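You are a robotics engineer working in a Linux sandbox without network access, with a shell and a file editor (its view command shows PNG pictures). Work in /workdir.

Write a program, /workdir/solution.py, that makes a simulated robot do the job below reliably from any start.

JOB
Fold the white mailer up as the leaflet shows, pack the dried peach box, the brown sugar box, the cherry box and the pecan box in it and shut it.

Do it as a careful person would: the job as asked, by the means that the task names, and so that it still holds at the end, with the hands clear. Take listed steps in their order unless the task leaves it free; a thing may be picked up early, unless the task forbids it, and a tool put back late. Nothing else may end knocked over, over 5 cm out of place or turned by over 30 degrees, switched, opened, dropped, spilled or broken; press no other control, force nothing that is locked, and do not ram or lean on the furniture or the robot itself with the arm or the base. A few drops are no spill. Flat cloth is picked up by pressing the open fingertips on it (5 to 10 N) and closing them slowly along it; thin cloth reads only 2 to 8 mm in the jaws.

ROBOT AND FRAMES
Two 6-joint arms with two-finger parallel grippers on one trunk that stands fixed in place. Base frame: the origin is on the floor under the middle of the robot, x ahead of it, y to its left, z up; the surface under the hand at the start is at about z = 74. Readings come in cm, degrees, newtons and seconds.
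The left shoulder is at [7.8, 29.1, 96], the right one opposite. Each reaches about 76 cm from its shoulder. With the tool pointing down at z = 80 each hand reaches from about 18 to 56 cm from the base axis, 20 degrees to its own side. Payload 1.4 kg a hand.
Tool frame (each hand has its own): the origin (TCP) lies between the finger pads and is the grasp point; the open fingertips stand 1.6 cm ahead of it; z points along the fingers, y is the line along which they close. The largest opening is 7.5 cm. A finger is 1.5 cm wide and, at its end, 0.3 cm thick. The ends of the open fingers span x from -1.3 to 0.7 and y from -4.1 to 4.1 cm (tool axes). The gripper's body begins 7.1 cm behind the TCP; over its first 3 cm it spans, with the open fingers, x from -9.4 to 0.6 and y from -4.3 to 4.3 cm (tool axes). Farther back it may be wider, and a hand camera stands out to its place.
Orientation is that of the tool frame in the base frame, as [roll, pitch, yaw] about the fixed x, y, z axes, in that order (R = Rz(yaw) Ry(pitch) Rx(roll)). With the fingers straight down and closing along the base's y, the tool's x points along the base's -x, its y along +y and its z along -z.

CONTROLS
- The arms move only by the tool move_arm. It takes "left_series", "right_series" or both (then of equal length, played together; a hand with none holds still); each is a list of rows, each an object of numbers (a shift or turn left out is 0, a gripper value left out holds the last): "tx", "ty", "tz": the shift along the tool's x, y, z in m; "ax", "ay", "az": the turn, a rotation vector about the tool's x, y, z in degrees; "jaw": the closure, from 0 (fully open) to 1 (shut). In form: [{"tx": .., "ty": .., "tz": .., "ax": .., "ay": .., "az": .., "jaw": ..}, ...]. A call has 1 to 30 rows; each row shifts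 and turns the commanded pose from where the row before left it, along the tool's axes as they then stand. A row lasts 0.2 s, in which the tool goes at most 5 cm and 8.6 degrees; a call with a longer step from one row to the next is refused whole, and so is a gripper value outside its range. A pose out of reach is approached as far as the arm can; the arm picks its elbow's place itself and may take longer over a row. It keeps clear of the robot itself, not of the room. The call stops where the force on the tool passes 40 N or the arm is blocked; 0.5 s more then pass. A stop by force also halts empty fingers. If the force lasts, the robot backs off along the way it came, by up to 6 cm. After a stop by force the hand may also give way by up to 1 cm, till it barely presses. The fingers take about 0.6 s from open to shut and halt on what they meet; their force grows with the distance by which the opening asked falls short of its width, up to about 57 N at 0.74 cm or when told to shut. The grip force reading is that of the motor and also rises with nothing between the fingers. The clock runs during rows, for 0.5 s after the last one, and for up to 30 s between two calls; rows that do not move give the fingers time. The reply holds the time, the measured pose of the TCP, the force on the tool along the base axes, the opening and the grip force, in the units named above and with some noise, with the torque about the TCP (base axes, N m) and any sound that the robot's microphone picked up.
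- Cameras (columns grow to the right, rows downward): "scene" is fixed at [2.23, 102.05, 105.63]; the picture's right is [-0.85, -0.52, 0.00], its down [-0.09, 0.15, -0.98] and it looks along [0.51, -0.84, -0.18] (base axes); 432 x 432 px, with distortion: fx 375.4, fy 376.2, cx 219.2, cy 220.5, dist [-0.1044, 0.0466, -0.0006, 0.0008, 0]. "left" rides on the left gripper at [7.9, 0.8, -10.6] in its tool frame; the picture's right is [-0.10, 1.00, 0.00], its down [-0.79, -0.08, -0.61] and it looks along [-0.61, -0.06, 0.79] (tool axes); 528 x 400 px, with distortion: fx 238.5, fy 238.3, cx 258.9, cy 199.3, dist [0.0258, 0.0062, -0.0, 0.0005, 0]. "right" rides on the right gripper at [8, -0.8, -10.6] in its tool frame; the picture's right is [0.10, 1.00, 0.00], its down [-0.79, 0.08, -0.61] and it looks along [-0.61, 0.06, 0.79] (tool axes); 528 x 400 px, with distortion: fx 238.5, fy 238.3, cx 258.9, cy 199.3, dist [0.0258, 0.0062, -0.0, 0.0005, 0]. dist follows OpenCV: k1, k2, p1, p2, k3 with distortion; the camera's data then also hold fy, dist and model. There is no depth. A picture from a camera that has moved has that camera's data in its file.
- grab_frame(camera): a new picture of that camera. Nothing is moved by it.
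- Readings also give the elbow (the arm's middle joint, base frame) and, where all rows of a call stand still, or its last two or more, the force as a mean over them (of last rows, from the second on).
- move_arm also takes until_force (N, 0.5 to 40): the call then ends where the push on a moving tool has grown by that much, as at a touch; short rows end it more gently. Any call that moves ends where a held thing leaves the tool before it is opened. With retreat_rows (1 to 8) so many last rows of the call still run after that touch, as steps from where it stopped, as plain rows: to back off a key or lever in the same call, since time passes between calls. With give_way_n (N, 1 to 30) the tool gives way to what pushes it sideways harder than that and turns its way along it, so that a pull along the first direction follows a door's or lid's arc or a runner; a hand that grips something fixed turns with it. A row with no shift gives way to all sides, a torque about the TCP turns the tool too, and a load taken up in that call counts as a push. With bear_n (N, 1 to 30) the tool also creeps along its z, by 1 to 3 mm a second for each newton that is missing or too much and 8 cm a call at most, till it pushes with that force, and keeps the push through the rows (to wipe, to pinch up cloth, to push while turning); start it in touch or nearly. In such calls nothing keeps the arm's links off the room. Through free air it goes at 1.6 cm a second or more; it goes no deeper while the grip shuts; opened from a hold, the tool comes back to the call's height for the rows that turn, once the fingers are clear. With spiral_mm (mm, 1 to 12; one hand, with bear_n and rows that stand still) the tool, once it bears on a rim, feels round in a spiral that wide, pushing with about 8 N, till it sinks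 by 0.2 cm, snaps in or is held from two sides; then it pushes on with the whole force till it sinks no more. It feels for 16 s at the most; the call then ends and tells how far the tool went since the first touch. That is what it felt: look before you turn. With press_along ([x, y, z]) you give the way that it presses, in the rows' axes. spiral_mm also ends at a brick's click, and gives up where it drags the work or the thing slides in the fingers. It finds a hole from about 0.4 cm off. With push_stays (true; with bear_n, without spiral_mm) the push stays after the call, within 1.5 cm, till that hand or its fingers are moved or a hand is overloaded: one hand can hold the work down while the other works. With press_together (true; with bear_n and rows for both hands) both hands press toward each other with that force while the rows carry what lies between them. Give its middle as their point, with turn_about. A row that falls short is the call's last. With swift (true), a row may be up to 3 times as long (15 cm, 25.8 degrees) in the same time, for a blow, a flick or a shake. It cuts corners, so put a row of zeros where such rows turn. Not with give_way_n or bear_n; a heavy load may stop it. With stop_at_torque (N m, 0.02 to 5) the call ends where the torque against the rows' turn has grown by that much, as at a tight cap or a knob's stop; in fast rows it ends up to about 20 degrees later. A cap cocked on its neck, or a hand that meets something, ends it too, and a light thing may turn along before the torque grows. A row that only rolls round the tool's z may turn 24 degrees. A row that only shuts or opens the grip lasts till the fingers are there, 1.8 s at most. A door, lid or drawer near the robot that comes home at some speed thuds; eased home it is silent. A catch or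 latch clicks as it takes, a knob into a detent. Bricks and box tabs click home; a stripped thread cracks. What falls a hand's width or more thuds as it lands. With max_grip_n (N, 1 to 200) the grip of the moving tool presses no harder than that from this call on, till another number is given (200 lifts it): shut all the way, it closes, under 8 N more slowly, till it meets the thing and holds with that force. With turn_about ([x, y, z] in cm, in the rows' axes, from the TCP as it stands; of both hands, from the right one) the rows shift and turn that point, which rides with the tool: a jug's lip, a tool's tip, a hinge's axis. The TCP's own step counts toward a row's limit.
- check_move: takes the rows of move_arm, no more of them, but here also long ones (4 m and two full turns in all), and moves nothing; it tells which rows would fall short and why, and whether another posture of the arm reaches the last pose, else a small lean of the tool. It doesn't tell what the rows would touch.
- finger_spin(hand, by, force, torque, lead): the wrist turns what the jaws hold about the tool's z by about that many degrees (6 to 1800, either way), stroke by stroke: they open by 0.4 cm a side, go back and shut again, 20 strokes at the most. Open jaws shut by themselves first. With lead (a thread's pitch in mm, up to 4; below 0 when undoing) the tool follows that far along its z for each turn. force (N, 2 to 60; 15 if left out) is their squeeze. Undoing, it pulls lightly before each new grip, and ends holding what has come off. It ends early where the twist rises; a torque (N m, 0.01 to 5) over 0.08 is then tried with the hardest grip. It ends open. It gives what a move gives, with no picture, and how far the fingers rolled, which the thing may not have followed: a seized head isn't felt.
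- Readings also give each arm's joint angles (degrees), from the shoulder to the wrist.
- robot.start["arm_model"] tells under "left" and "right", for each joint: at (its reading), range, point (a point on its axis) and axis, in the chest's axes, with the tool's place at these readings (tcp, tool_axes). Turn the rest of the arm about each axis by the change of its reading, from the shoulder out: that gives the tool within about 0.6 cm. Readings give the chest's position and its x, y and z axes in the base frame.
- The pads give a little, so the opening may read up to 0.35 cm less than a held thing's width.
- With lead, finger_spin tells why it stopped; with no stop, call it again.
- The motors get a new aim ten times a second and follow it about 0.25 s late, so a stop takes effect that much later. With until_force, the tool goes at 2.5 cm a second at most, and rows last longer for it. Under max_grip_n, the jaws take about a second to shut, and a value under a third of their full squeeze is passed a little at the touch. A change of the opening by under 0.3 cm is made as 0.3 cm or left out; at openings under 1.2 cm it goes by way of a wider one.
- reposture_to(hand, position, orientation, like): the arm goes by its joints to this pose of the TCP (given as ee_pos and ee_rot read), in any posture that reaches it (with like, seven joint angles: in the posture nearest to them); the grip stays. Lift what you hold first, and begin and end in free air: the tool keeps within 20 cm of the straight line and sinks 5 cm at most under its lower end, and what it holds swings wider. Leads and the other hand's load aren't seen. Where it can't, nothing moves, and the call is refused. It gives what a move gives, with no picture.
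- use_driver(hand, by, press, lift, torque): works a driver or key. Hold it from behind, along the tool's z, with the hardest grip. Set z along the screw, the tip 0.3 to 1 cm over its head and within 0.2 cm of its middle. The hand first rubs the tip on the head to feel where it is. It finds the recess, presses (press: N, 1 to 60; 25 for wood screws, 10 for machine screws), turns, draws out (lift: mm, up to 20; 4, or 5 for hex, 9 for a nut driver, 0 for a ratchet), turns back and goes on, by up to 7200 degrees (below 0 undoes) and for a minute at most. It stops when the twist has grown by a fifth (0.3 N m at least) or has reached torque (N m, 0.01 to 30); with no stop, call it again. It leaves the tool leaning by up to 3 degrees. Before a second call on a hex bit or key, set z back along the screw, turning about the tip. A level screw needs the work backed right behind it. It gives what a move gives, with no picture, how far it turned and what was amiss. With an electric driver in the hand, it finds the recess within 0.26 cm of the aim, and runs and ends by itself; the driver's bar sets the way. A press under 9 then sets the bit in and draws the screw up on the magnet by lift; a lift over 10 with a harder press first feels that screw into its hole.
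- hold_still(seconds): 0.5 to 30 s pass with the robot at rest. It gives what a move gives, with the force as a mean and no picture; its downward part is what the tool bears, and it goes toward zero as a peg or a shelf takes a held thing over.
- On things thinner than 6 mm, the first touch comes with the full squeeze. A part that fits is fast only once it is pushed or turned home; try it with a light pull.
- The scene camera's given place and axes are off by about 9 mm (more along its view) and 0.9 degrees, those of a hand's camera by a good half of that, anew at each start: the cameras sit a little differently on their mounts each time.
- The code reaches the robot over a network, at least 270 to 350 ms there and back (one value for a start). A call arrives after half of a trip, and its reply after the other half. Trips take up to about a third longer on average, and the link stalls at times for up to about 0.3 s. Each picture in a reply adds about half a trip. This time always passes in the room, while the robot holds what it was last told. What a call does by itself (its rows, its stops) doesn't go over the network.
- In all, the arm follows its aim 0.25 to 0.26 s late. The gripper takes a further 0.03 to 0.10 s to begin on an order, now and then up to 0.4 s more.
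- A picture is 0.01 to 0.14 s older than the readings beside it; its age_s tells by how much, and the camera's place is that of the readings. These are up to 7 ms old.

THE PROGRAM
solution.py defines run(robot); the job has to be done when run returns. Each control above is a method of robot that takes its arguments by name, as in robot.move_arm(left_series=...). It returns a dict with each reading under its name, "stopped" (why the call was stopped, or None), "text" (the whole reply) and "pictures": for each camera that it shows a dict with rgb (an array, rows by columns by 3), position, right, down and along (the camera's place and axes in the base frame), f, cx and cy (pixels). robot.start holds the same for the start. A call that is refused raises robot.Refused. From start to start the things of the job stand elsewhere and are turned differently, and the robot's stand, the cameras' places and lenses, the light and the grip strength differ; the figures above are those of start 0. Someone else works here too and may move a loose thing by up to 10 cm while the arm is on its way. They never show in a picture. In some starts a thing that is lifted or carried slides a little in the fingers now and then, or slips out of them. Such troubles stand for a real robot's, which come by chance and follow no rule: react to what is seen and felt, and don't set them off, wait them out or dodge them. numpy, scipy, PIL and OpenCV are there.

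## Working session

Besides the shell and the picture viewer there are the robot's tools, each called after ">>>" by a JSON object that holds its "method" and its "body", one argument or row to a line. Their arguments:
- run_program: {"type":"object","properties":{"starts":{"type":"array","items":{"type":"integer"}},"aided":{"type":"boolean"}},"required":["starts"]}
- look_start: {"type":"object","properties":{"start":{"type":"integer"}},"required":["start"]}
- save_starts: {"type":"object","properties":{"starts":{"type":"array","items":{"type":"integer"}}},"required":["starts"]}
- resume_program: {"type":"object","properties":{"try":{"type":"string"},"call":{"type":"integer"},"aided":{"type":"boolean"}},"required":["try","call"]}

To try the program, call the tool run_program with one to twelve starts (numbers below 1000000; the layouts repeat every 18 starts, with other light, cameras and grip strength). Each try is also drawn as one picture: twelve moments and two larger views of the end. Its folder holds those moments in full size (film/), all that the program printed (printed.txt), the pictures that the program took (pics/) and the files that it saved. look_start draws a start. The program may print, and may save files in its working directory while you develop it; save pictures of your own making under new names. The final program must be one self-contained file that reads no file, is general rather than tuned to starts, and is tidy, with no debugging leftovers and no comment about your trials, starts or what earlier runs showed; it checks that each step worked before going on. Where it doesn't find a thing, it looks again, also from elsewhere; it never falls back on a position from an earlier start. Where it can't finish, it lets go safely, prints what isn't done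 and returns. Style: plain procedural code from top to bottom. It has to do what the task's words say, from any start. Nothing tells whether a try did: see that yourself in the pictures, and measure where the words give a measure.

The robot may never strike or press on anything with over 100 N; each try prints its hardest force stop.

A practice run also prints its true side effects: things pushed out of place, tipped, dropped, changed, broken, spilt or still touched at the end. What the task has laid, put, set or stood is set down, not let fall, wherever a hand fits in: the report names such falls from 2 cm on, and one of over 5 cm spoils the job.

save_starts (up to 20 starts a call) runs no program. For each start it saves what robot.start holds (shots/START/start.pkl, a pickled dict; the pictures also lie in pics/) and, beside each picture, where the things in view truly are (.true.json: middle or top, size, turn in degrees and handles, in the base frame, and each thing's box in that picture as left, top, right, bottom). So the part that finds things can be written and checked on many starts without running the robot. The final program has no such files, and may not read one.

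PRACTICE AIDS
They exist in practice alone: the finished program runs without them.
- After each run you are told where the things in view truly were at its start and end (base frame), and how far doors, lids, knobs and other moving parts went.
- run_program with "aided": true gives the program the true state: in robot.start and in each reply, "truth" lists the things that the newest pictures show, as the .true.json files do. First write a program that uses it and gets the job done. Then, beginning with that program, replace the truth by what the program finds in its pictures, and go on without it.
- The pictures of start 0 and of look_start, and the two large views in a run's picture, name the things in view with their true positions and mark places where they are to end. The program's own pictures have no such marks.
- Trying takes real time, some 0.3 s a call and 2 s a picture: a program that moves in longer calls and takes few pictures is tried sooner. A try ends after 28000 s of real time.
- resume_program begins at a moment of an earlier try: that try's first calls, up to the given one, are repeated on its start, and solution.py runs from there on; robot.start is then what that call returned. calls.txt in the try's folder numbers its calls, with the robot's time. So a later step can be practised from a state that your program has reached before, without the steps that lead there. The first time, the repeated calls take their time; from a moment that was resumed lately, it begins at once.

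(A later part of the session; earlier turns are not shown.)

```bash
cd /workdir; ls; cat kin.py model.py dev.py
```

```text
CAL.pkl
V.pkl
an.py
cal0.py
cal1.py
dev.py
dry.py
e1.py
e10.py
e11.py
e12.py
e13.py
e14.py
e15.py
e2.py
e3.py
e4.py
e5.py
e6.py
e7.py
e8.py
e9.py
fit0.py
fit1.py
fit2.py
kin.py
lib0.py
mk.sh
model.py
mont.py
mot.py
o.sh
o.txt
pics
prim.py
q.py
runs
shots
show.py
solution.py
start0
t1.py
t2.py
v
import numpy as np, cv2, pickle
from scipy.spatial.transform import Rotation as Rot
np.set_printoptions(precision=2,suppress=True,linewidth=200)
def rotm(rpy): return Rot.from_euler('xyz',rpy,degrees=True).as_matrix()
def rv(v): return Rot.from_rotvec(v,degrees=True).as_matrix()
def rvec(R): return Rot.from_matrix(R).as_rotvec(degrees=True)
def Rx(a):
    c,s=np.cos(np.radians(a)),np.sin(np.radians(a)); return np.array([[1,0,0],[0,c,-s],[0,s,c]])
def Ry(a):
    c,s=np.cos(np.radians(a)),np.sin(np.radians(a)); return np.array([[c,0,s],[0,1,0],[-s,0,c]])
def Rz(a):
    c,s=np.cos(np.radians(a)),np.sin(np.radians(a)); return np.array([[c,-s,0],[s,c,0],[0,0,1]])
DOWN=np.diag([-1.,1,-1])
SIDE={'left':1,'right':-1}
def pose(r,h): return np.array(r[h+'_ee_pos'],float),rotm(r[h+'_ee_rot'])
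def joints(r,h): return np.array(r[h+'_joint angles'],float)[[0,1,3,4,5,6]]
UPPER,FORE,BEND,WRIST,HAND,CRANK=26.4,25.224,13.76,7.39,16.64,4.40
LIM=np.array([[-148,173],[-88,118],[2,175],[-88,88],[2,178],[-118,118]],float)
def frames(h,q):
    s=SIDE[h]; R1=Rz(-s*q[0]); b=np.array([6,30*s,96.]); p2=b+R1@[2,0,0]
    p3=p2+R1@Ry(q[1])@[0,0,UPPER]; p4=p3+R1@Ry(q[1]+q[2]-BEND)@[0,0,FORE]
    R4=R1@Ry(q[1]+q[2]+q[3]); p5=p4+R4@[0,0,WRIST]
    R=R4@Rx(-s*(q[4]-90))@Rz(-s*q[5]); p=p5+R@[CRANK,0,HAND]
    pts=np.array([b,p2,p3,p4,p5,p5]); ax=np.array([[0,0,-s],R1[:,1],R1[:,1],R1[:,1],-s*R4[:,0],-s*R[:,2]])
    return p,R,pts,ax
def fk(h,q): return frames(h,q)[:2]
def jac(h,q):
    p,R,pts,ax=frames(h,q); return np.vstack([np.cross(ax,p-pts).T,ax.T])
def ik(h,p,R):
    s=SIDE[h]; w=np.asarray(p)-R@[CRANK,0,HAND]-[6,30*s,96]
    a=np.degrees(np.arctan2(w[1],w[0])); R1=Rz(a); z=R1.T@R[:,2]
    pitch=np.degrees(np.arctan2(z[0],z[2]))%360
    L=Ry(pitch).T@R1.T@R
    roll=np.degrees(np.arctan2(-L[1,2],L[2,2])); spin=np.degrees(np.arctan2(-L[0,1],L[0,0]))
    u=np.hypot(w[0],w[1])-2-WRIST*np.sin(np.radians(pitch)); v=w[2]-WRIST*np.cos(np.radians(pitch))
    c=(u*u+v*v-UPPER**2-FORE**2)/(2*UPPER*FORE); e=np.arccos(np.clip(c,-1,1))
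    q2=np.degrees(np.arctan2(u,v)-np.arctan2(FORE*np.sin(e),UPPER+FORE*np.cos(e)))
    q3=np.degrees(e)+BEND
    q=np.array([-s*a,q2,q3,pitch-q2-q3,90-s*roll,-s*spin])
    if c>1: q[2]=-100*(c-1)
    return q
def margin(q): return min((q-LIM[:,0]).min(),(LIM[:,1]-q).min(),q[2]-20)
# arm error model
PRIOR=np.r_[0,0,0,1.0,0,0, .05,.05,.5,.6, [-.08]*6, 0,0,0, 0,0,0, 0,0,0, 0,0,0]
SIGMA=np.r_[.6,.6,.6,1.5,1.5,2.5, .06,.12,.3,.3, [.05]*6, .6,.4,.6, .4,.7,.1, .4,.4,.5, .4,.4,.4]
def grav(h,q):
    p,R,pts,ax=frames(h,q)
    c=np.array([pts[0],(pts[1]+pts[2])/2,(pts[2]+pts[3])/2,(pts[3]+pts[4])/2,pts[4]+R[:,2]*3,pts[4]+R[:,2]*8]); m=np.array([0,1.47,.98,.47,.4,.6])
    d=np.cumsum((m[:,None]*c)[::-1],0)[::-1]-np.cumsum(m[::-1])[::-1,None]*pts
    return .0981*(d[:,0]*ax[:,1]-d[:,1]*ax[:,0])
def true_pose(h,q,sg,X,g=None):
    g=grav(h,q) if g is None else g
    p,R=fk(h,q+X[:6]+np.r_[0,X[6:10],0]*g+X[10:16]*sg)
    b=np.array([6,30*SIDE[h],96]); B=rv(X[19:22])
    return b+B@(p-b)+X[16:19],B@R
def true_cam(tool,mount,X): return tool[0]+tool[1]@(mount[0]+X[22:25]),tool[1]@rv(X[25:28])@mount[1]
LOG=[]; CMD={}; ST={}
def init(robot):
    ST['robot']=robot; ST['r']=robot.start
    for h in SIDE: CMD[h]=pose(robot.start,h)
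    rec('start',robot.start)
def rec(kind,r,**k):
    d={a:b for a,b in r.items() if a!='pictures'}; d['pictures']=dict(r.get('pictures',{}))
    LOG.append(dict(kind=kind,r=d,cmd=dict(CMD),**k))
def dump(): pickle.dump(LOG,open('log.pkl','wb'))
def row(a,b,jaw=None):
    t=a[1].T@(b[0]-a[0])/100; w=rvec(a[1].T@b[1])
    d=dict(zip(('tx','ty','tz','ax','ay','az'),map(float,[*t,*w])))
    if jaw is not None: d['jaw']=float(jaw)
    return d
def line(a,b,v=3,w=6,n=None):
    a=(np.array(a[0],float),a[1]); b=(np.array(b[0],float),b[1]); r=rvec(a[1].T@b[1])
    n=n or int(max(1,np.ceil(np.linalg.norm(b[0]-a[0])/v),np.ceil(np.linalg.norm(r)/w)))
    return [(a[0]+(b[0]-a[0])*i/n,a[1]@rv(r*i/n)) for i in range(1,n+1)]
def jline(h,a,b):
    qa,qb=ik(h,*a),ik(h,*b); n=1
    while True:
        P=[a]+[fk(h,qa+(qb-qa)*i/n) for i in range(1,n+1)]
        if all(np.linalg.norm(x[0]-y[0])<3.5 and np.linalg.norm(rvec(x[1].T@y[1]))<7.5 for x,y in zip(P,P[1:])): return P[1:]
        n+=1
def play(paths,jaw={},**kw):
    n=max(map(len,paths.values()))
    paths={h:list(P)+[P[-1]]*(n-len(P)) for h,P in paths.items()}
    for h,P in paths.items():
        for x in P:
            if margin(ik(h,*x))<0: dump(); raise Exception(f'reach {h} {x[0]} {ik(h,*x)}')
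    for i in range(0,n,30):
        a={}
        for h,P in paths.items():
            Q=[CMD[h]]+P[i:i+30]; a[h+'_series']=[row(x,y,jaw.get(h)) for x,y in zip(Q,Q[1:])]; CMD[h]=Q[-1]
        r=ST['r']=ST['robot'].move_arm(**a,**kw); rec('move',r)
        if r['stopped'] or 'out of reach' in r['text']: print(len(LOG)-1,'STOP',r['stopped'],[l for l in r['text'].split('\n') if 'reach' in l]); break
    return r
def go(h,p,R,jaw=None,v=3,w=6,**kw): return play({h:line(CMD[h],(p,R),v,w)},{h:jaw},**kw)
def jgo(h,p,R,jaw=None): return play({h:jline(h,CMD[h],(np.array(p,float),R))},{h:jaw})
def grab(c):
    r=ST['robot'].grab_frame(camera=c); rec('grab',r,cam=c,last=LOG[-1].get('last',LOG[-1]['r'])); return r
def truth(r):
    t=r['truth']; t=t if isinstance(t,list) else t['things']
    return {x['name'].replace('white mailer ',''):x for x in t}
```

```bash
cd /workdir; cat mot.py prim.py e14.py e15.py mk.sh o.sh
```

```text
import copy
HANDS=('left','right')
KP=np.array([80,80,80,10,10,10.])
TIP=np.array([0,0,1.6])
class A: pass
class Stop(Exception): pass
ARM={h:A() for h in HANDS}
OUT=[]
def setup(robot,run='003_start2',resume=None):
    init(robot); C=pickle.load(open('/workdir/CAL.pkl','rb'))
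    for h,a in ARM.items():
        a.X,a.mount=C[run,h]; a.lag=np.array([.25,1.2,.85,.85,.85,.75]); a.q=ik(h,*CMD[h]); a.s=np.zeros(6); a.F=np.zeros(3); a.u=a.q.copy()
        a.pose=true_pose(h,a.q,a.s,a.X); a.w=robot.start[h+'_width']; a.trim=np.zeros(6)
    if resume:
        import glob
        e=pickle.load(open(glob.glob(f'/workdir/runs/{resume[0]}*/log.pkl')[0],'rb'))[resume[1]]
        for h in HANDS: ARM[h].__dict__.update(e['arm'][h]); CMD[h]=e['cmd'][h]
        ST['r']=e['r']; ANG.update(e.get('ang',{}))
def load_of(h,q,F):
    p,R,pts,ax=frames(h,q); return np.cross(ax,p+R@TIP-pts)@F/100
def actual(h,q,F):
    a=ARM[h]; return true_pose(h,q-np.r_[.05,a.X[6:10],.6]*load_of(h,q,F),a.s,a.X)
def solve(h,P,F=np.zeros(3)):
    a=ARM[h]; t=ik(h,*P); q=t-a.X[:6]
    if t[2]<=0: return t
    for _ in range(3): q=q+t-ik(h,*actual(h,q,F))
    return q
def read(h): return ik(h,*pose(ST['r'],h))
def force(h):
    a=ARM[h]; q=read(h); t=np.radians(ik(h,*CMD[h])-q-a.lag*a.s)*KP; w=1/(np.radians(a.lag)*KP)
    return np.linalg.lstsq(np.array([load_of(h,q,f) for f in np.eye(3)]).T*w[:,None],t*w,rcond=None)[0]
def now(h): return actual(h,read(h),force(h) if ARM[h].F.any() else np.zeros(3))
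def command(h,P,F):
    a=ARM[h]; q=solve(h,P,F); u=q+np.degrees(load_of(h,q,F)/KP)+a.trim
    a.s=np.clip(a.s+(u-a.u)/.1,-1,1); a.u=u; a.q=q; a.pose=P; a.F=F
    return fk(h,np.clip(u+a.lag*a.s,LIM[:,0]+.5,LIM[:,1]-.5))
def hull(w):
    P=[[x,s*y,z] for s in (1,-1) for x,y,z in ((.6,w/2+.3,1.6),(-.5,w/2+.3,1.6),(-9,w/2+2.4,-5.3),(.6,w/2+2.4,-5.3),(-9.4,4.3,-6.3),(.6,4.3,-6.3),(-9.4,4.3,-8.5),(.6,4.3,-8.5),(-7.2,2.8,-20),(-1.6,2.8,-20),(10.6,2.2,-10),(10.6,2.2,-13))]
    P=np.array(P); t=np.linspace(0,1,5)[:,None,None,None]
    return np.r_[(P[:20,None]*t+P[None,:20]*(1-t)).reshape(-1,3),P[20:]]
def slab(P,w):
    X=hull(w)@P[1].T+P[0]; return np.hypot(np.maximum(X[:,0]-15,0),np.maximum(abs(X[:,2]-84.5)-3,0)).min()
def balls(h,P,w):
    pts=frames(h,ik(h,*P))[2]; t=np.linspace(0,1,9)[:,None]; d=pts[4]-pts[3]; ax=frames(h,ik(h,*P))[3]
    X=np.r_[hull(w)@P[1].T+P[0]]; Y=np.r_[pts[2]+t*(pts[3]-pts[2]),pts[3]+t[::4]*d,pts[4]+SIDE[h]*ax[4]*7*t[::4]]
    return np.r_[X,Y],np.r_[np.zeros(len(X)),np.full(len(Y),3.3)]
def apart(a,b):
    from scipy.spatial.distance import cdist
    return (cdist(a[0],b[0])-a[1][:,None]-b[1]).min()
def W(p=None,R=None,w=None,F=None,v=2.5,n=None): return dict(p=p,R=R,w=w,F=F,v=v,n=n)
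def move(left=None,right=None,**kw):
    S={}
    for h,ws in (('left',left),('right',right)):
        if ws is None: continue
        a=ARM[h]; S[h]=[(CMD[h],a.w)]
        for x in ([ws] if isinstance(ws,dict) else ws):
            P=line(a.pose,(a.pose[0] if x['p'] is None else x['p'],a.pose[1] if x['R'] is None else x['R']),x['v'],5,x['n'])
            F0=a.F; F1=F0 if x['F'] is None else np.zeros(3)+x['F']; w0=a.w; a.w=w0 if x['w'] is None else x['w']
            for i,y in enumerate(P):
                if margin(solve(h,y))<2 or solve(h,y)[4]<17: print('REACH',len(LOG),h,y[0],solve(h,y))
                f=(i+1)/len(P); S[h].append((command(h,y,F0+(F1-F0)*f),a.w))
    n=max(map(len,S.values())); rows={h:[] for h in S}
    for h in S: S[h]+=[S[h][-1]]*(n-len(S[h]))
    for i in range(1,n):
        k=max(len(line(S[h][i-1][0],S[h][i][0],4.8,8.4)) for h in S)
        for h in S: rows[h]+=[(y,S[h][i][1]) for y in line(S[h][i-1][0],S[h][i][0],n=k)]
    if ST.get('dry'):
        g=[apart(*[balls(k,*(rows[k][i] if k in S else (CMD[k],ARM[k].w))) for k in HANDS]) for i in range(len(rows[h]))]
        if min(g)<2.5: print('ARMS',len(LOG),np.argmin(g),len(g),round(min(g),1))
    for i in range(0,len(rows[h]),30):
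        arg={}
        for h in S:
            arg[h+'_series']=[]
            for y,w in rows[h][i:i+30]:
                if slab(y,w)<1.6: print('SLAB',len(LOG),h,y[0],slab(y,w))
                arg[h+'_series'].append(row(CMD[h],y,np.clip(1-w/7.5,0,1))); CMD[h]=y
        r=ST['r']=ST['robot'].move_arm(**arg,**kw); rec('move',r,want={h:ARM[h].pose for h in HANDS},now={h:now(h) for h in HANDS},tag=ST.get('tag',''),arm={h:copy.deepcopy(ARM[h].__dict__) for h in HANDS},ang=dict(ANG))
        if r['stopped'] or 'out of reach' in r['text']: dump(); raise Stop(f"{r['stopped']} {[l for l in r['text'].splitlines() if 'reach' in l]}")
    return r
def tag(s): ST['tag']=s
AB={'front wall':'F','back wall':'B','lid':'L','tuck flap':'T'}
for s_ in ('left','right'):
    for n_,a_ in (('front ear','fe'),('back ear','be'),('outer wall','O'),('wall top','t'),('inner wall','I'),('lid wing','W')): AB[s_+' '+n_]=s_[0]+a_
ANG={a:0. for a in AB.values()}; BOX={}
def sync():
    T=truth(ST['r']); s=''
    for n,a in AB.items():
        if n in T:
            if abs(T[n]['now']-ANG[a])>.5: s+=f" {a}={T[n]['now']:.0f}"; ANG[a]=T[n]['now']
    if 'white mailer' in T:
        m=T['white mailer']; c=np.array(m['centre'][:2]+[74.]); M=Rz(m['yaw']+90)
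        if not BOX or np.linalg.norm(c-BOX['c'])>.01 or abs(M-BOX['M']).max()>1e-4 or m['tilt']: s+=f" M{m['centre']} {m['yaw']+90:.0f} t{m['tilt']}"
        BOX.update(c=c,M=M)
    return s
def flip(h): return np.diag([1.,SIDE[h],1])
def at(h,p,R,tip=TIP,F=None,**k):
    S=flip(h); M=BOX['M']@S; R=M@R@DOWN@S; return W(BOX['c']+M@p-R@S@tip,R,F=None if F is None else M@(np.zeros(3)+F),**k)
def push(h,F,n=3): return W(F=BOX['M']@flip(h)@(np.zeros(3)+F),n=n)
def where(h,tip=TIP):
    p,R=now(h); return flip(h)@BOX['M'].T@(p+R@flip(h)@tip-BOX['c'])
def do(h,*ws): return move(**{h:list(ws)})
def other(h): return 'left' if h=='right' else 'right'
def note(s,*hs):
    t=sync(); M=BOX['M']; f=lambda v,d=1:'('+' '.join(f'{x:.{d}f}' for x in v)+')'
    for h in hs: s+=f" {h[0]}{f(where(h))} e{f(flip(h)@M.T@(now(h)[0]-ARM[h].pose[0]))} F{f(flip(h)@M.T@force(h),0)}"+(f" w{ST['r'][h+'_width']}" if ST['r'][h+'_width']>.05 else '')
    OUT.append(f"{len(LOG)-1} {s}{t} "+' '.join(l for l in ST['r'].get('text','').splitlines() if 'sound' in l.lower() or 'heard' in l or 'click' in l)); open('o.txt','w').write('\n'.join(OUT)+'\n')
def resync():
    for h,a in ARM.items():
        CMD[h]=pose(ST['r'],h); a.q=a.u=read(h); a.s=np.zeros(6); a.F=np.zeros(3); a.pose=now(h)
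    move(**{h:W(ARM[h].pose[0]+[0,0,5]) for h in HANDS})
    for h in HANDS:
        r=ST['r']=ST['robot'].reposture_to(hand=h,position=list(map(float,CMD[h][0])),orientation=list(map(float,Rot.from_matrix(CMD[h][1]).as_euler('xyz',degrees=True)))); rec('move',r)
def run(robot):
    import traceback
    try: main(robot)
    except Exception as e:
        t=traceback.extract_tb(e.__traceback__); OUT.append(f"EXC {len(LOG)-1} {repr(e)[:230]} "+'>'.join(f'{x.name}:{x.lineno}' for x in t[1:]))
        if ST.get('dry'): print(OUT[-1])
    dump(); open('o.txt','w').write('\n'.join(OUT)+'\n')
UP=np.array([0,0,1.])
def wing(B,L,Wd,psi,s=7.0,d=3.2,F=0):
    Q=Ry(-(F+B+L)); p=np.array([-6.15,0,.14])+Ry(-F)@[12.3,0,0]+Ry(-F-B)@[7.3,0,0]+Q@[s,8.66,0]; Q=Q@Rx(Wd)
    return p+Q@[0,d,0],Q@Rz(-psi)@Rx(-90)
def chain(O,d,r,x=0): return np.array([x,9.83,.14])+Rx(O)@[0,7.3,0]+Rx(O+d/2)@[0,.69,0]+Rx(O+d)@[0,r,-.14]
def rise(h,dz): return W(ARM[h].pose[0]+dz*UP)
def drag(c,yaw):
    R=Rz(-70); P=np.array([-1,19.5,.3])
    move(**{h:[at(h,P+9*UP,R,w=0),at(h,P+UP,R),at(h,P,R,n=3),push(h,-6*UP,4)] for h in SIDE})
    aim=np.array([*c,74.]),Rz(yaw); cc,MM=BOX['c'],BOX['M']
    for it in range(3):
        d=aim[0]-BOX['c']; Q=aim[1]@BOX['M'].T
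        if np.linalg.norm(d)<.5 and abs(rvec(Q)[2])<1.5: break
        cc=cc+d; MM=Q@MM; BOX.update(c=cc,M=MM)
        move(**{h:at(h,P,R,n=8,F=flip(h)@MM.T@d/np.linalg.norm(d)*3.5+[0,0,-6]) for h in SIDE}); note('drag')
    move(**{h:[at(h,where(h),R,F=0,n=2),at(h,P+9*UP,R)] for h in SIDE}); note('dragged')
def hold(h,p,R,f=14,lat=(0,0),z=5,w=0): do(h,at(h,[*p,z],R,w=w),at(h,[*p,1.3],R,v=1.5),at(h,[*p,.3],R,n=3),push(h,[0,0,-3],3),push(h,[*lat,-f],5))
def unhold(h,z=4): do(h,push(h,0),rise(h,z))
def pry(h,edge,inward,R,tip,r,top,f=5,lift=2):
    edge=np.array([*edge,0.]); u=np.array([*inward,0.]); z=UP; ax=np.cross(z,u); o=other(h); Fo=ARM[o].F
    do(h,at(h,edge-.8*u+4*z,R,tip,w=0),at(h,edge-.8*u+z,R,tip,n=3),at(h,edge-.8*u,R,tip,n=3),push(h,-3*z,3),at(h,edge,R,tip,n=3,F=3*u-3.5*z))
    for lat,dn in ((6,4),(8,4),(8,2.7),(8,1.4),(8,0)):
        do(h,push(h,lat*u-dn*z)); note(f'touch{dn}',h)
        if (where(h,tip)-edge)@u>-.45: break
    p=where(h,tip)*[1,1,0]
    do(h,at(h,p,R,tip,n=2,F=u-4.5*z),W(n=1))
    move(**{h:push(h,f*u-5*z,5),o:W(F=Fo-BOX['M']@flip(h)@u*max(f-6,0),n=5)}); note('load',h)
    p0=where(h,tip)*[1,1,0]
    do(h,*[at(h,p0+r*u-rv(ax*a)@u*r,R,tip,F=rv(ax*a)@(f*u+(min(a/10,1)*(lift+2)-2)*z),n=1) for a in np.r_[0:16:1.6,np.linspace(16,top,8)]]); note('pry',h)
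    p=where(h,tip); move(**{h:[at(h,p,R,tip,F=0,n=3),at(h,edge-1.5*u+p[2]*z,R,tip)],o:W(F=Fo,n=3)}); note('free')
def carry(h,c,yaw,ks):
    c0=BOX['c']; y0=rvec(BOX['M'])[2]; ws=[]
    for t,(p,R) in zip(np.linspace(0,1,len(ks)),ks):
        BOX.update(c=c0+t*(np.r_[c,74]-c0),M=Rz(y0+t*(yaw-y0))); ws.append(at(h,p,R,F=0,n=1))
    do(h,*ws)
def tilted(t,F,Wd=40):
    p,R=wing(0,0,Wd,5,F=F); e=np.array([-13.43,0,0]); return e+Ry(-t)@(p-e),Ry(-t)@R
def back_wall(h):
    o=other(h)
    hold(o,(15,3),Rx(-30)@Ry(-10))
    R=Ry(-12); do(h,at(h,[20,17,6],R)); grab(h)
    pry(h,(20.3,15.1),(0,-1),R,(.5,-.25,1.6),6.45,45,5,2)
    p,R=wing(0,0,40,5)
    do(h,at(h,p+[0,5,3],R,w=5),at(h,p+[0,4,.6],R),at(h,p+[0,0,.6],R,n=4)); note('scoop',h)
    do(h,at(h,p,R,w=0,n=5)); note('grip',h); grab('scene')
    unhold(o,6); do(o,at(o,[-6,8,10],Rx(-30)@Rz(-90)))
    do(h,*[at(h,*tilted(t,0),n=1) for t in range(2,15,2)])
    carry(h,(36,-1),0,[tilted(t,0) for t in np.linspace(14,26,10)]); B=dict(BOX); note('tilt',h); BOX.update(B)
    H=Rx(-30)@Rz(-90); do(o,at(o,[-9.3,0,6],H))
    move(**{o:[at(o,[-9.3,0,2.4],H,n=3),at(o,[-9,0,.3],H,F=-5*UP,n=6),push(o,-14*UP,5)],h:[W(n=3),at(h,*tilted(0,32),n=6)]}); note('pinned',o)
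    do(h,*[at(h,*wing(3,0,40,5,F=a),F=Ry(-a)@[0,0,1],n=1) for a in range(36,77,4)]); note('front',h); BOX.update(B)
    do(h,*[at(h,*wing(0,0,40,5,F=a),F=0,n=1) for a in range(70,34,-5)]); note('half',h); BOX.update(B)
    unhold(o,8)
    carry(h,(31,-1),0,[wing(0,0,40,5,F=a) for a in np.r_[np.linspace(35,20,8),np.linspace(18,0,6)]]); note('down',h)
    hold(o,(-2.5,0),Ry(-15)@Rx(-30)@Rz(-90),17,(3,-1),7); note('held'); grab(h)
    K=[(0,0,40,0,0),(30,5,40,-1.5,1.5),(60,5,30,-2,0),(88,-6,20,-2,-3),(105,-22,20,-4,-7),(120,-39,20,-4,-9),(135,-55,20,-3,-10),(149,-75,20,-2,-12),(115,-50,22,0,-2)]
    for a,b in zip(K,K[1:]):
        do(h,*[at(h,*wing(*k[:3],5),F=[k[3],0,k[4]],n=1) for k in np.linspace(a,b,7)[1:]])
        if b[0] in(149,115): note(f'{b}',h)
    do(h,W(w=5,n=3,F=0),*[at(h,*wing(*k,5),n=1) for k in np.linspace((115,-50,22),(83,-30,25),6)]); note('back',h); do(h,at(h,*wing(83,-30,25,5,d=9))); grab('scene'); note('free')
    unhold(o,9); note('up'); do(h,at(h,[2,22,14],Rx(-40)@Rz(-40))); note('away'); move(**{k:at(k,[-2,20,10],Rz(-70)) for k in HANDS}); note('away')
arc=lambda a,r,y:np.array([-6.15,y,.14])+Ry(a)@[-r,0,-.14]
def front_wall(h):
    o=other(h); Y=4; tip=(.3,.25,1.6); P=lambda a,f,r=5.6:at(h,arc(a,r,Y),Ry(min(0,max(a-110,-18)))@Rx(-40)@Rz(-90),tip,F=Ry(a)@[0,0,f],n=1)
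    R=Rx(-30)@Rz(-90); do(h,at(h,[-13,10,9],R))
    hold(o,(2.4,4),Rx(-42)@Rz(-90),15,(-1.5,0),9); grab(h)
    do(h,dict(P(25,0,8.5),n=None),P(20,0,7),P(30,1,6.3),*[P(a,3) for a in range(40,136,8)],P(140,7),P(146,11),W(n=2)); note('over',h)
    do(h,P(135,3),*[P(a,0) for a in range(125,50,-12)],at(h,[-11,Y+3,10],R,tip)); note('free')
def ears(h,front=(False,True)):
    for fr in front:
        S=np.diag([1 if fr else -1,1,1.]); A=ANG['F' if fr else 'B'] or 80
        def P(e,f,b=4.3):
            R=Rx(-12)@Rz(78-.5*max(e,0)) if fr else Ry(-15*np.cos(np.radians(min(e,90))))@Rx(-25)@Rz(70)
            return at(h,S@(np.array([-6.15,9.5,.14])+Ry(A)@(np.array([-3.8,0,0])+Rx(e)@[0,b,-.3])),R,(.5,0,1.6),F=S@Ry(A)@Rx(e)@[0,0,f])
        x=P(-40,0,5.5); do(h,W(x['p']+BOX['M']@flip(h)@[0,5,6],x['R'],w=0),W(x['p']+BOX['M']@flip(h)@[0,4,0]),x); grab(h)
        do(h,*[P(e,min(1.5,max(e,0)/10)) for e in range(-25,146,10)],W(n=1)); note('ear',h)
        do(h,*[P(e,0) for e in range(130,49,-16)]); do(h,rise(h,6),at(h,[-2,18,11],Rx(-15)@Rz(70))); note('free')
def side(h):
    o=other(h); hold(o,(0,3),Rx(-35)@Rz(-90),14,(0,-2),10)
    R=Ry(-15); do(h,at(h,[0,27,7],R)); grab(h)
    pry(h,(0,24.88),(0,-1),R,(.5,-.25,1.6),13,35,4,1)
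    grab(h); do(h,W(n=1)); note('')
    O,d=ANG[h[0]+'O'],ANG[h[0]+'t']+ANG[h[0]+'I']; R=Rx(-25)@Ry(-15); tip=(0,-.75,-.7); E=chain(O,d,7.06); E[2]=max(E[2],2.6)
    do(h,at(h,E+[0,2,0],R,tip),at(h,E,R,tip,n=2)); note('at',h)
    for O2 in (35,55):
        do(h,*[at(h,chain(o,max(d,25),7.06),R,tip,F=Rx(o)@[0,-2,1.2],n=1) for o in np.linspace(O,O2,6)[1:]]); O=O2; note(f'O{O2}',h)
    K=[(55,25,25),(75,25,25),(92,30,20),(92,60,10),(92,90,0)]
    for a,b in zip(K,K[1:]):
        do(h,*[at(h,chain(o,d,4.8),Rx(-t)@Ry(-15),(.3,-.2,1.6),F=Rx(o+d)@[0,0,1.2 if o<90 else 2.5],n=1) for o,d,t in np.linspace(a,b,5)[1:]]); note(f'{b}',h)
    grab('scene'); grab(h); R=Ry(-15)
    do(h,*[at(h,chain(92,90,4.8),R,(.3,-w/2-.2,1.6),w=w,n=1) for w in (1.5,2.5,3.5,4.5,5.5,6.5)]); note('open',h)
    for d,w in ((110,6),(130,5),(145,4),(160,2.8),(170,2),(180,0)):
        do(h,at(h,chain(90,d,4.8),R,(.3,-max(w,1)/2,1.6),w=w,F=[0,0,2.5*np.cos(np.radians(90+d))],n=3)); note(f'd{d}',h)
    grab('scene')
    do(h,W(w=3,n=3),rise(h,8)); grab(h); do(h,W(n=1)); note('free')
def main(robot):
    setup(robot); grab('scene'); sync()
    drag((30,0),0); back_wall('left'); drag((41,0),0); front_wall('left'); ears('left'); side('left')
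def main(robot):
    setup(robot,resume=('038',61)); h='left'; grab(h); sync()
    Y=4; tip=(.3,.25,1.6); P=lambda a,f,r=5.6:at(h,arc(a,r,Y),Ry(-18)@Rx(-30)@Rz(-90),tip,F=Ry(a)@[0,0,f])
    do(h,at(h,[-12,10,10],Rx(-30)@Rz(-90)),P(40,0,9),P(45,0)); grab(h)
    do(h,*[P(a,1) for a in range(50,96,5)]); note('pushed',h); do(h,*[P(a,0) for a in range(90,44,-5)]); note('free')
    do(h,P(40,0,9),at(h,[-12,10,10],Rx(-30)@Rz(-90))); note('later'); do(h,at(h,[-4,24,11],Rz(-40))); unhold('right',3)
    side(h)
cat kin.py model.py dev.py mot.py prim.py $1 > solution.py; python3 dry.py 2>&1 | cut -c1-200 | awk 'NR<10 || /dry/ || /EXC/'
cat $(ls -d /workdir/runs/* | tail -1)/o.txt
```

```bash
cd /workdir; cat dry.py an.py mont.py q.py; cat runs/038*/o.txt; echo; cat runs/040*/o.txt
```

```text
import pickle,sys,runpy,numpy as np
from scipy.spatial.transform import Rotation as Rot
g=runpy.run_path('solution.py'); G=g['run'].__globals__
class R:
    class Refused(Exception): pass
    def __init__(s):
        s.start=pickle.load(open('runs/003_start2/log.pkl','rb'))[0]['r']
    def reply(s,**k):
        d=dict(s.start); import copy; d["truth"]=[] if G["BOX"] else d["truth"]
        for h,a in G['ARM'].items():
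            p,Q=G['fk'](h,a.q); d[h+'_ee_pos']=list(p); d[h+'_ee_rot']=list(Rot.from_matrix(Q).as_euler('xyz',degrees=True))
        return d
    def __getattr__(s,n): return s.reply
G['ST']['dry']=1; G['dump']=lambda:0; g['run'](R()); print('dry ok',len(G['LOG']))
from kin import *
from mont import mont
import glob
def load(pat): return pickle.load(open(sorted(glob.glob(f'runs/{pat}/log.pkl'))[-1],'rb'))
def truth(r):
    t=r['truth']; t=t if isinstance(t,list) else t['things']
    return {x['name'].replace('white mailer ',''):x for x in t}
def campose(pic):
    R=np.array([pic['right'],pic['down'],pic['along']]).T; u,_,v=np.linalg.svd(R)
    return np.array(pic['position'],float),u@v
def proj(pic,cam,P):
    X=(np.asarray(P,float)-cam[0])@cam[1]; z=np.maximum(X[...,2],1e-3); x,y=X[...,0]/z,X[...,1]/z
    k1,k2,p1,p2,k3=pic['dist']; r=x*x+y*y; g=1+k1*r+k2*r*r
    return np.stack([pic['f']*(x*g+2*p1*x*y+p2*(r+2*x*x))+pic['cx'],pic['fy']*(y*g+p1*(r+2*y*y)+2*p2*x*y)+pic['cy']],-1)
def rect(pic,cam,M,s=12,xr=(-17,36),yr=(-28,28),z=.14):
    X,Y=np.meshgrid(np.arange(xr[1],xr[0],-1/s),np.arange(yr[1],yr[0],-1/s),indexing='ij')
    P=np.stack([X,Y,0*X+z],-1)@M[1].T+M[0]
    uv=np.clip(proj(pic,cam,P),-10,2000).astype(np.float32)
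    return cv2.remap(np.ascontiguousarray(pic['rgb'][...,::-1]),uv[...,0],uv[...,1],cv2.INTER_CUBIC)
import cv2,sys,numpy as np
def mont(files,cols,out,scale=1.0,rot=False):
    ims=[cv2.imread(f) if isinstance(f,str) else f for f in files]
    if rot: ims=[cv2.rotate(i,cv2.ROTATE_180) for i in ims]
    ims=[cv2.resize(i,None,fx=scale,fy=scale,interpolation=cv2.INTER_AREA if scale<1 else cv2.INTER_CUBIC) for i in ims]
    h=max(i.shape[0] for i in ims);w=max(i.shape[1] for i in ims)
    rows=(len(ims)+cols-1)//cols
    M=np.zeros((rows*h,cols*w,3),np.uint8)
    for k,i in enumerate(ims):
        M[k//cols*h:k//cols*h+i.shape[0],k%cols*w:k%cols*w+i.shape[1]]=i
    cv2.imwrite(out,M)
if __name__=='__main__':
    mont(sys.argv[4:],int(sys.argv[2]),sys.argv[1],float(sys.argv[3]))
import sys,glob,pickle
from kin import *
L=pickle.load(open(glob.glob(f'runs/{sys.argv[1]}*/log.pkl')[0],'rb'))
h=sys.argv[2]
for i in range(int(sys.argv[3]),min(len(L),int(sys.argv[4]))):
    e=L[i]
    if e['kind']=='move': print(i,joints(e['r'],h),ik(h,*e['cmd'][h]).round(1),e['r'][h+'_wrist_force'])
3 drag M[31.4, 0.5, 74.1] -2 t0 
4 drag M[29.9, 0.1, 74.2] 0 t0 
5 dragged M[29.9, 0.0, 74.2] 0 t0 
9 touch l(20.5 15.2 0.1) e(-0.3 -0.1 -0.0) F(0 -7 -5) 
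11 load l(20.6 15.2 0.2) e(0.1 -0.0 0.1) F(0 -5 -6) 
12 pry l(20.6 13.8 4.0) e(0.0 0.5 -0.6) F(-1 -6 -0) lW=38 
13 free lW=14 
14 scoop l(20.0 11.3 2.3) e(-0.4 0.2 -0.5) F(0 -0 1) w4.97 lW=16 
15 grip l(20.1 11.2 2.2) e(-0.3 0.0 0.0) F(0 -0 0) w0.2 lW=40 
20 tilt l(17.8 10.5 16.1) e(-0.5 0.2 -0.7) F(1 -1 -0) w0.2 B=2 L=3 lW=32 rfe=4 M[34.3, -1.1, 79.6] 3 t20 
22 pinned r(-8.3 0.1 0.6) e(-0.3 0.1 0.3) F(1 -1 -15) F=26 B=5 L=-1 lW=41 rfe=1 M[35.0, -1.0, 77.0] 0 t27 
23 front l(2.3 11.4 26.0) e(0.4 0.6 -0.5) F(5 -9 -3) w0.2 F=73 B=4 L=0 lO=1 lW=40 rO=2 M[31.1, -0.8, 80.1] 2 t74 
24 half l(15.6 11.1 15.9) e(-0.3 0.4 -1.2) F(-1 0 2) w0.2 F=30 B=2 L=1 lO=2 lW=42 M[34.8, -0.8, 77.3] 1 t30 
26 down l(20.1 11.3 2.4) e(0.0 -0.2 0.2) F(-1 1 0) w0.2 F=31 B=-0 lO=0 lW=39 rO=0 M[31.4, -1.4, 74.2] 0 t0 
27 held B=1 L=-0 M[31.2, -1.2, 74.1] 0 t0 
35 (149, -75, 20, -2, -12) l(0.6 11.8 11.0) e(-0.1 0.1 0.0) F(-1 -3 -14) w0.2 B=146 L=-70 lbe=-23 lW=20 rbe=-23 M[31.3, -1.2, 74.1] 0 t0 
36 (115, -50, 22, 0, -2) l(5.3 11.8 13.7) e(0.3 0.1 0.1) F(-1 0 -2) w0.2 B=108 L=-41 lbe=-10 lW=23 rbe=-10 
37 back l(10.1 11.5 13.8) e(-0.1 -0.1 0.0) F(-1 1 0) w4.97 B=76 L=-32 lW=24 
39 free B=68 lW=22 
40 up 
41 away 
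42 away 
44 drag lbe=-9 rbe=-9 M[40.8, -0.1, 74.2] 0 t0 
45 dragged M[41.0, -0.1, 74.2] 0 t0 
49 over l(-2.1 3.2 3.9) e(-0.3 -0.6 0.3) F(6 2 -7) F=144 B=62 lfe=-18 rfe=-18 
50 free F=75 L=-33 lfe=-7 rfe=-7 
54 ear l(6.0 6.6 4.4) e(0.3 0.0 -0.1) F(0 -0 0) B=58 lbe=144 rbe=-8 
56 free 
59 ear l(-5.1 6.5 4.2) e(-1.0 0.3 -0.3) F(-0 -1 1) F=60 lfe=143 lbe=74 
61 free lfe=74 
64 touch l(0.1 25.4 0.1) e(-0.4 0.2 -0.0) F(1 -8 -6) 
66 load l(0.1 25.1 0.1) e(0.0 -0.2 -0.0) F(-0 -4 -4) 
67 pry l(0.1 21.2 7.4) e(0.0 -1.5 -0.2) F(-1 -1 1) 
68 free 
70  
71 at l(0.4 25.3 0.2) e(-0.2 0.7 -0.0) F(1 -2 -1) 
72 O35 l(0.6 19.1 8.5) e(0.0 -0.5 -0.1) F(-1 0 3) lt=10 lI=4 
73 O55 l(0.2 14.6 11.2) e(-0.4 -0.8 -0.2) F(-0 -0 -0) 
74 (75, 25, 25) l(0.1 10.9 12.5) e(-0.1 -0.4 -0.1) F(-0 -0 -0) 
75 (92, 30, 20) l(-0.3 6.4 11.9) e(-0.5 -0.7 -0.4) F(-0 0 1) 
76 (92, 60, 10) l(-0.3 4.8 9.7) e(-0.6 -0.4 -0.7) F(-1 1 2) 
77 (92, 90, 0) l(-0.5 4.9 7.0) e(-0.7 0.4 -1.0) F(-0 1 2) 
80 open l(-0.6 8.1 6.9) e(-0.8 0.3 -1.1) F(0 0 1) w6.5 
81 d110 l(-0.6 8.0 5.4) e(-0.8 0.3 -1.0) F(0 0 1) w6.0 
82 d130 l(-0.6 8.0 4.0) e(-0.9 0.1 -0.8) F(1 1 1) w5.0 
83 d145 l(-0.6 8.3 3.2) e(-0.9 -0.0 -0.7) F(0 1 1) w4.0 
84 d160 l(-0.5 9.1 2.5) e(-0.7 0.3 -0.7) F(-0 0 3) w2.8 
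85 d170 l(-0.5 9.2 2.2) e(-0.8 0.0 -0.6) F(0 1 3) w2.0 
86 d180 l(-0.3 9.4 2.3) e(-0.5 -0.1 -0.4) F(0 1 2) 
90 free 

5 pushed l(-6.4 3.5 5.7) e(-0.3 -0.3 -0.1) F(-0 3 3) F=92 
6 free F=75 
7 later 
14 touch4 l(-0.1 26.1 0.1) e(-0.5 1.0 -0.0) F(0 -8 -4) M[41.1, 0.0, 74.1] 0 t0 
15 touch4 l(-0.1 25.2 0.1) e(-0.5 0.1 -0.0) F(0 -8 -4) 
17 load l(-0.1 25.0 0.1) e(0.0 -0.1 -0.0) F(-0 -4 -4) 
18 pry l(-0.1 21.2 7.4) e(-0.0 -1.4 -0.2) F(-1 -1 2) lO=1 lt=-1 lI=-1 
19 free 
21  
22 at l(0.3 25.2 0.2) e(-0.3 0.5 -0.0) F(0 -1 0) 
23 O35 l(0.5 18.6 8.9) e(-0.1 -1.0 0.3) F(-0 0 -0) 
24 O55 l(0.2 14.7 11.4) e(-0.3 -0.6 0.0) F(-0 -1 -1) 
25 (75, 25, 25) l(-0.0 10.8 12.6) e(-0.3 -0.4 -0.1) F(-0 0 1) 
26 (92, 30, 20) l(-0.2 6.3 12.0) e(-0.5 -0.8 -0.3) F(-0 0 1) 
27 (92, 60, 10) l(-0.3 4.8 9.8) e(-0.6 -0.5 -0.7) F(-0 1 1) 
28 (92, 90, 0) l(-0.5 4.9 7.0) e(-0.7 0.4 -0.9) F(-0 0 2) 
31 open l(-0.7 8.1 7.0) e(-0.9 0.3 -0.9) F(1 0 -0) w6.5 
32 d110 l(-0.6 8.1 5.6) e(-0.8 0.4 -0.8) F(0 0 -0) w6.0 
33 d130 l(-0.6 8.2 4.2) e(-0.8 0.2 -0.7) F(0 0 0) w5.0 
34 d145 l(-0.3 8.6 3.4) e(-0.5 0.2 -0.4) F(0 -0 -1) w4.0 
35 d160 l(-0.3 8.8 2.8) e(-0.6 0.0 -0.4) F(0 0 1) w2.8 
36 d170 l(-0.3 9.2 2.5) e(-0.6 -0.0 -0.4) F(0 0 1) w2.0 
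37 d180 l(-0.1 9.5 2.5) e(-0.4 -0.0 -0.2) F(0 0 0) 
41 free 
```

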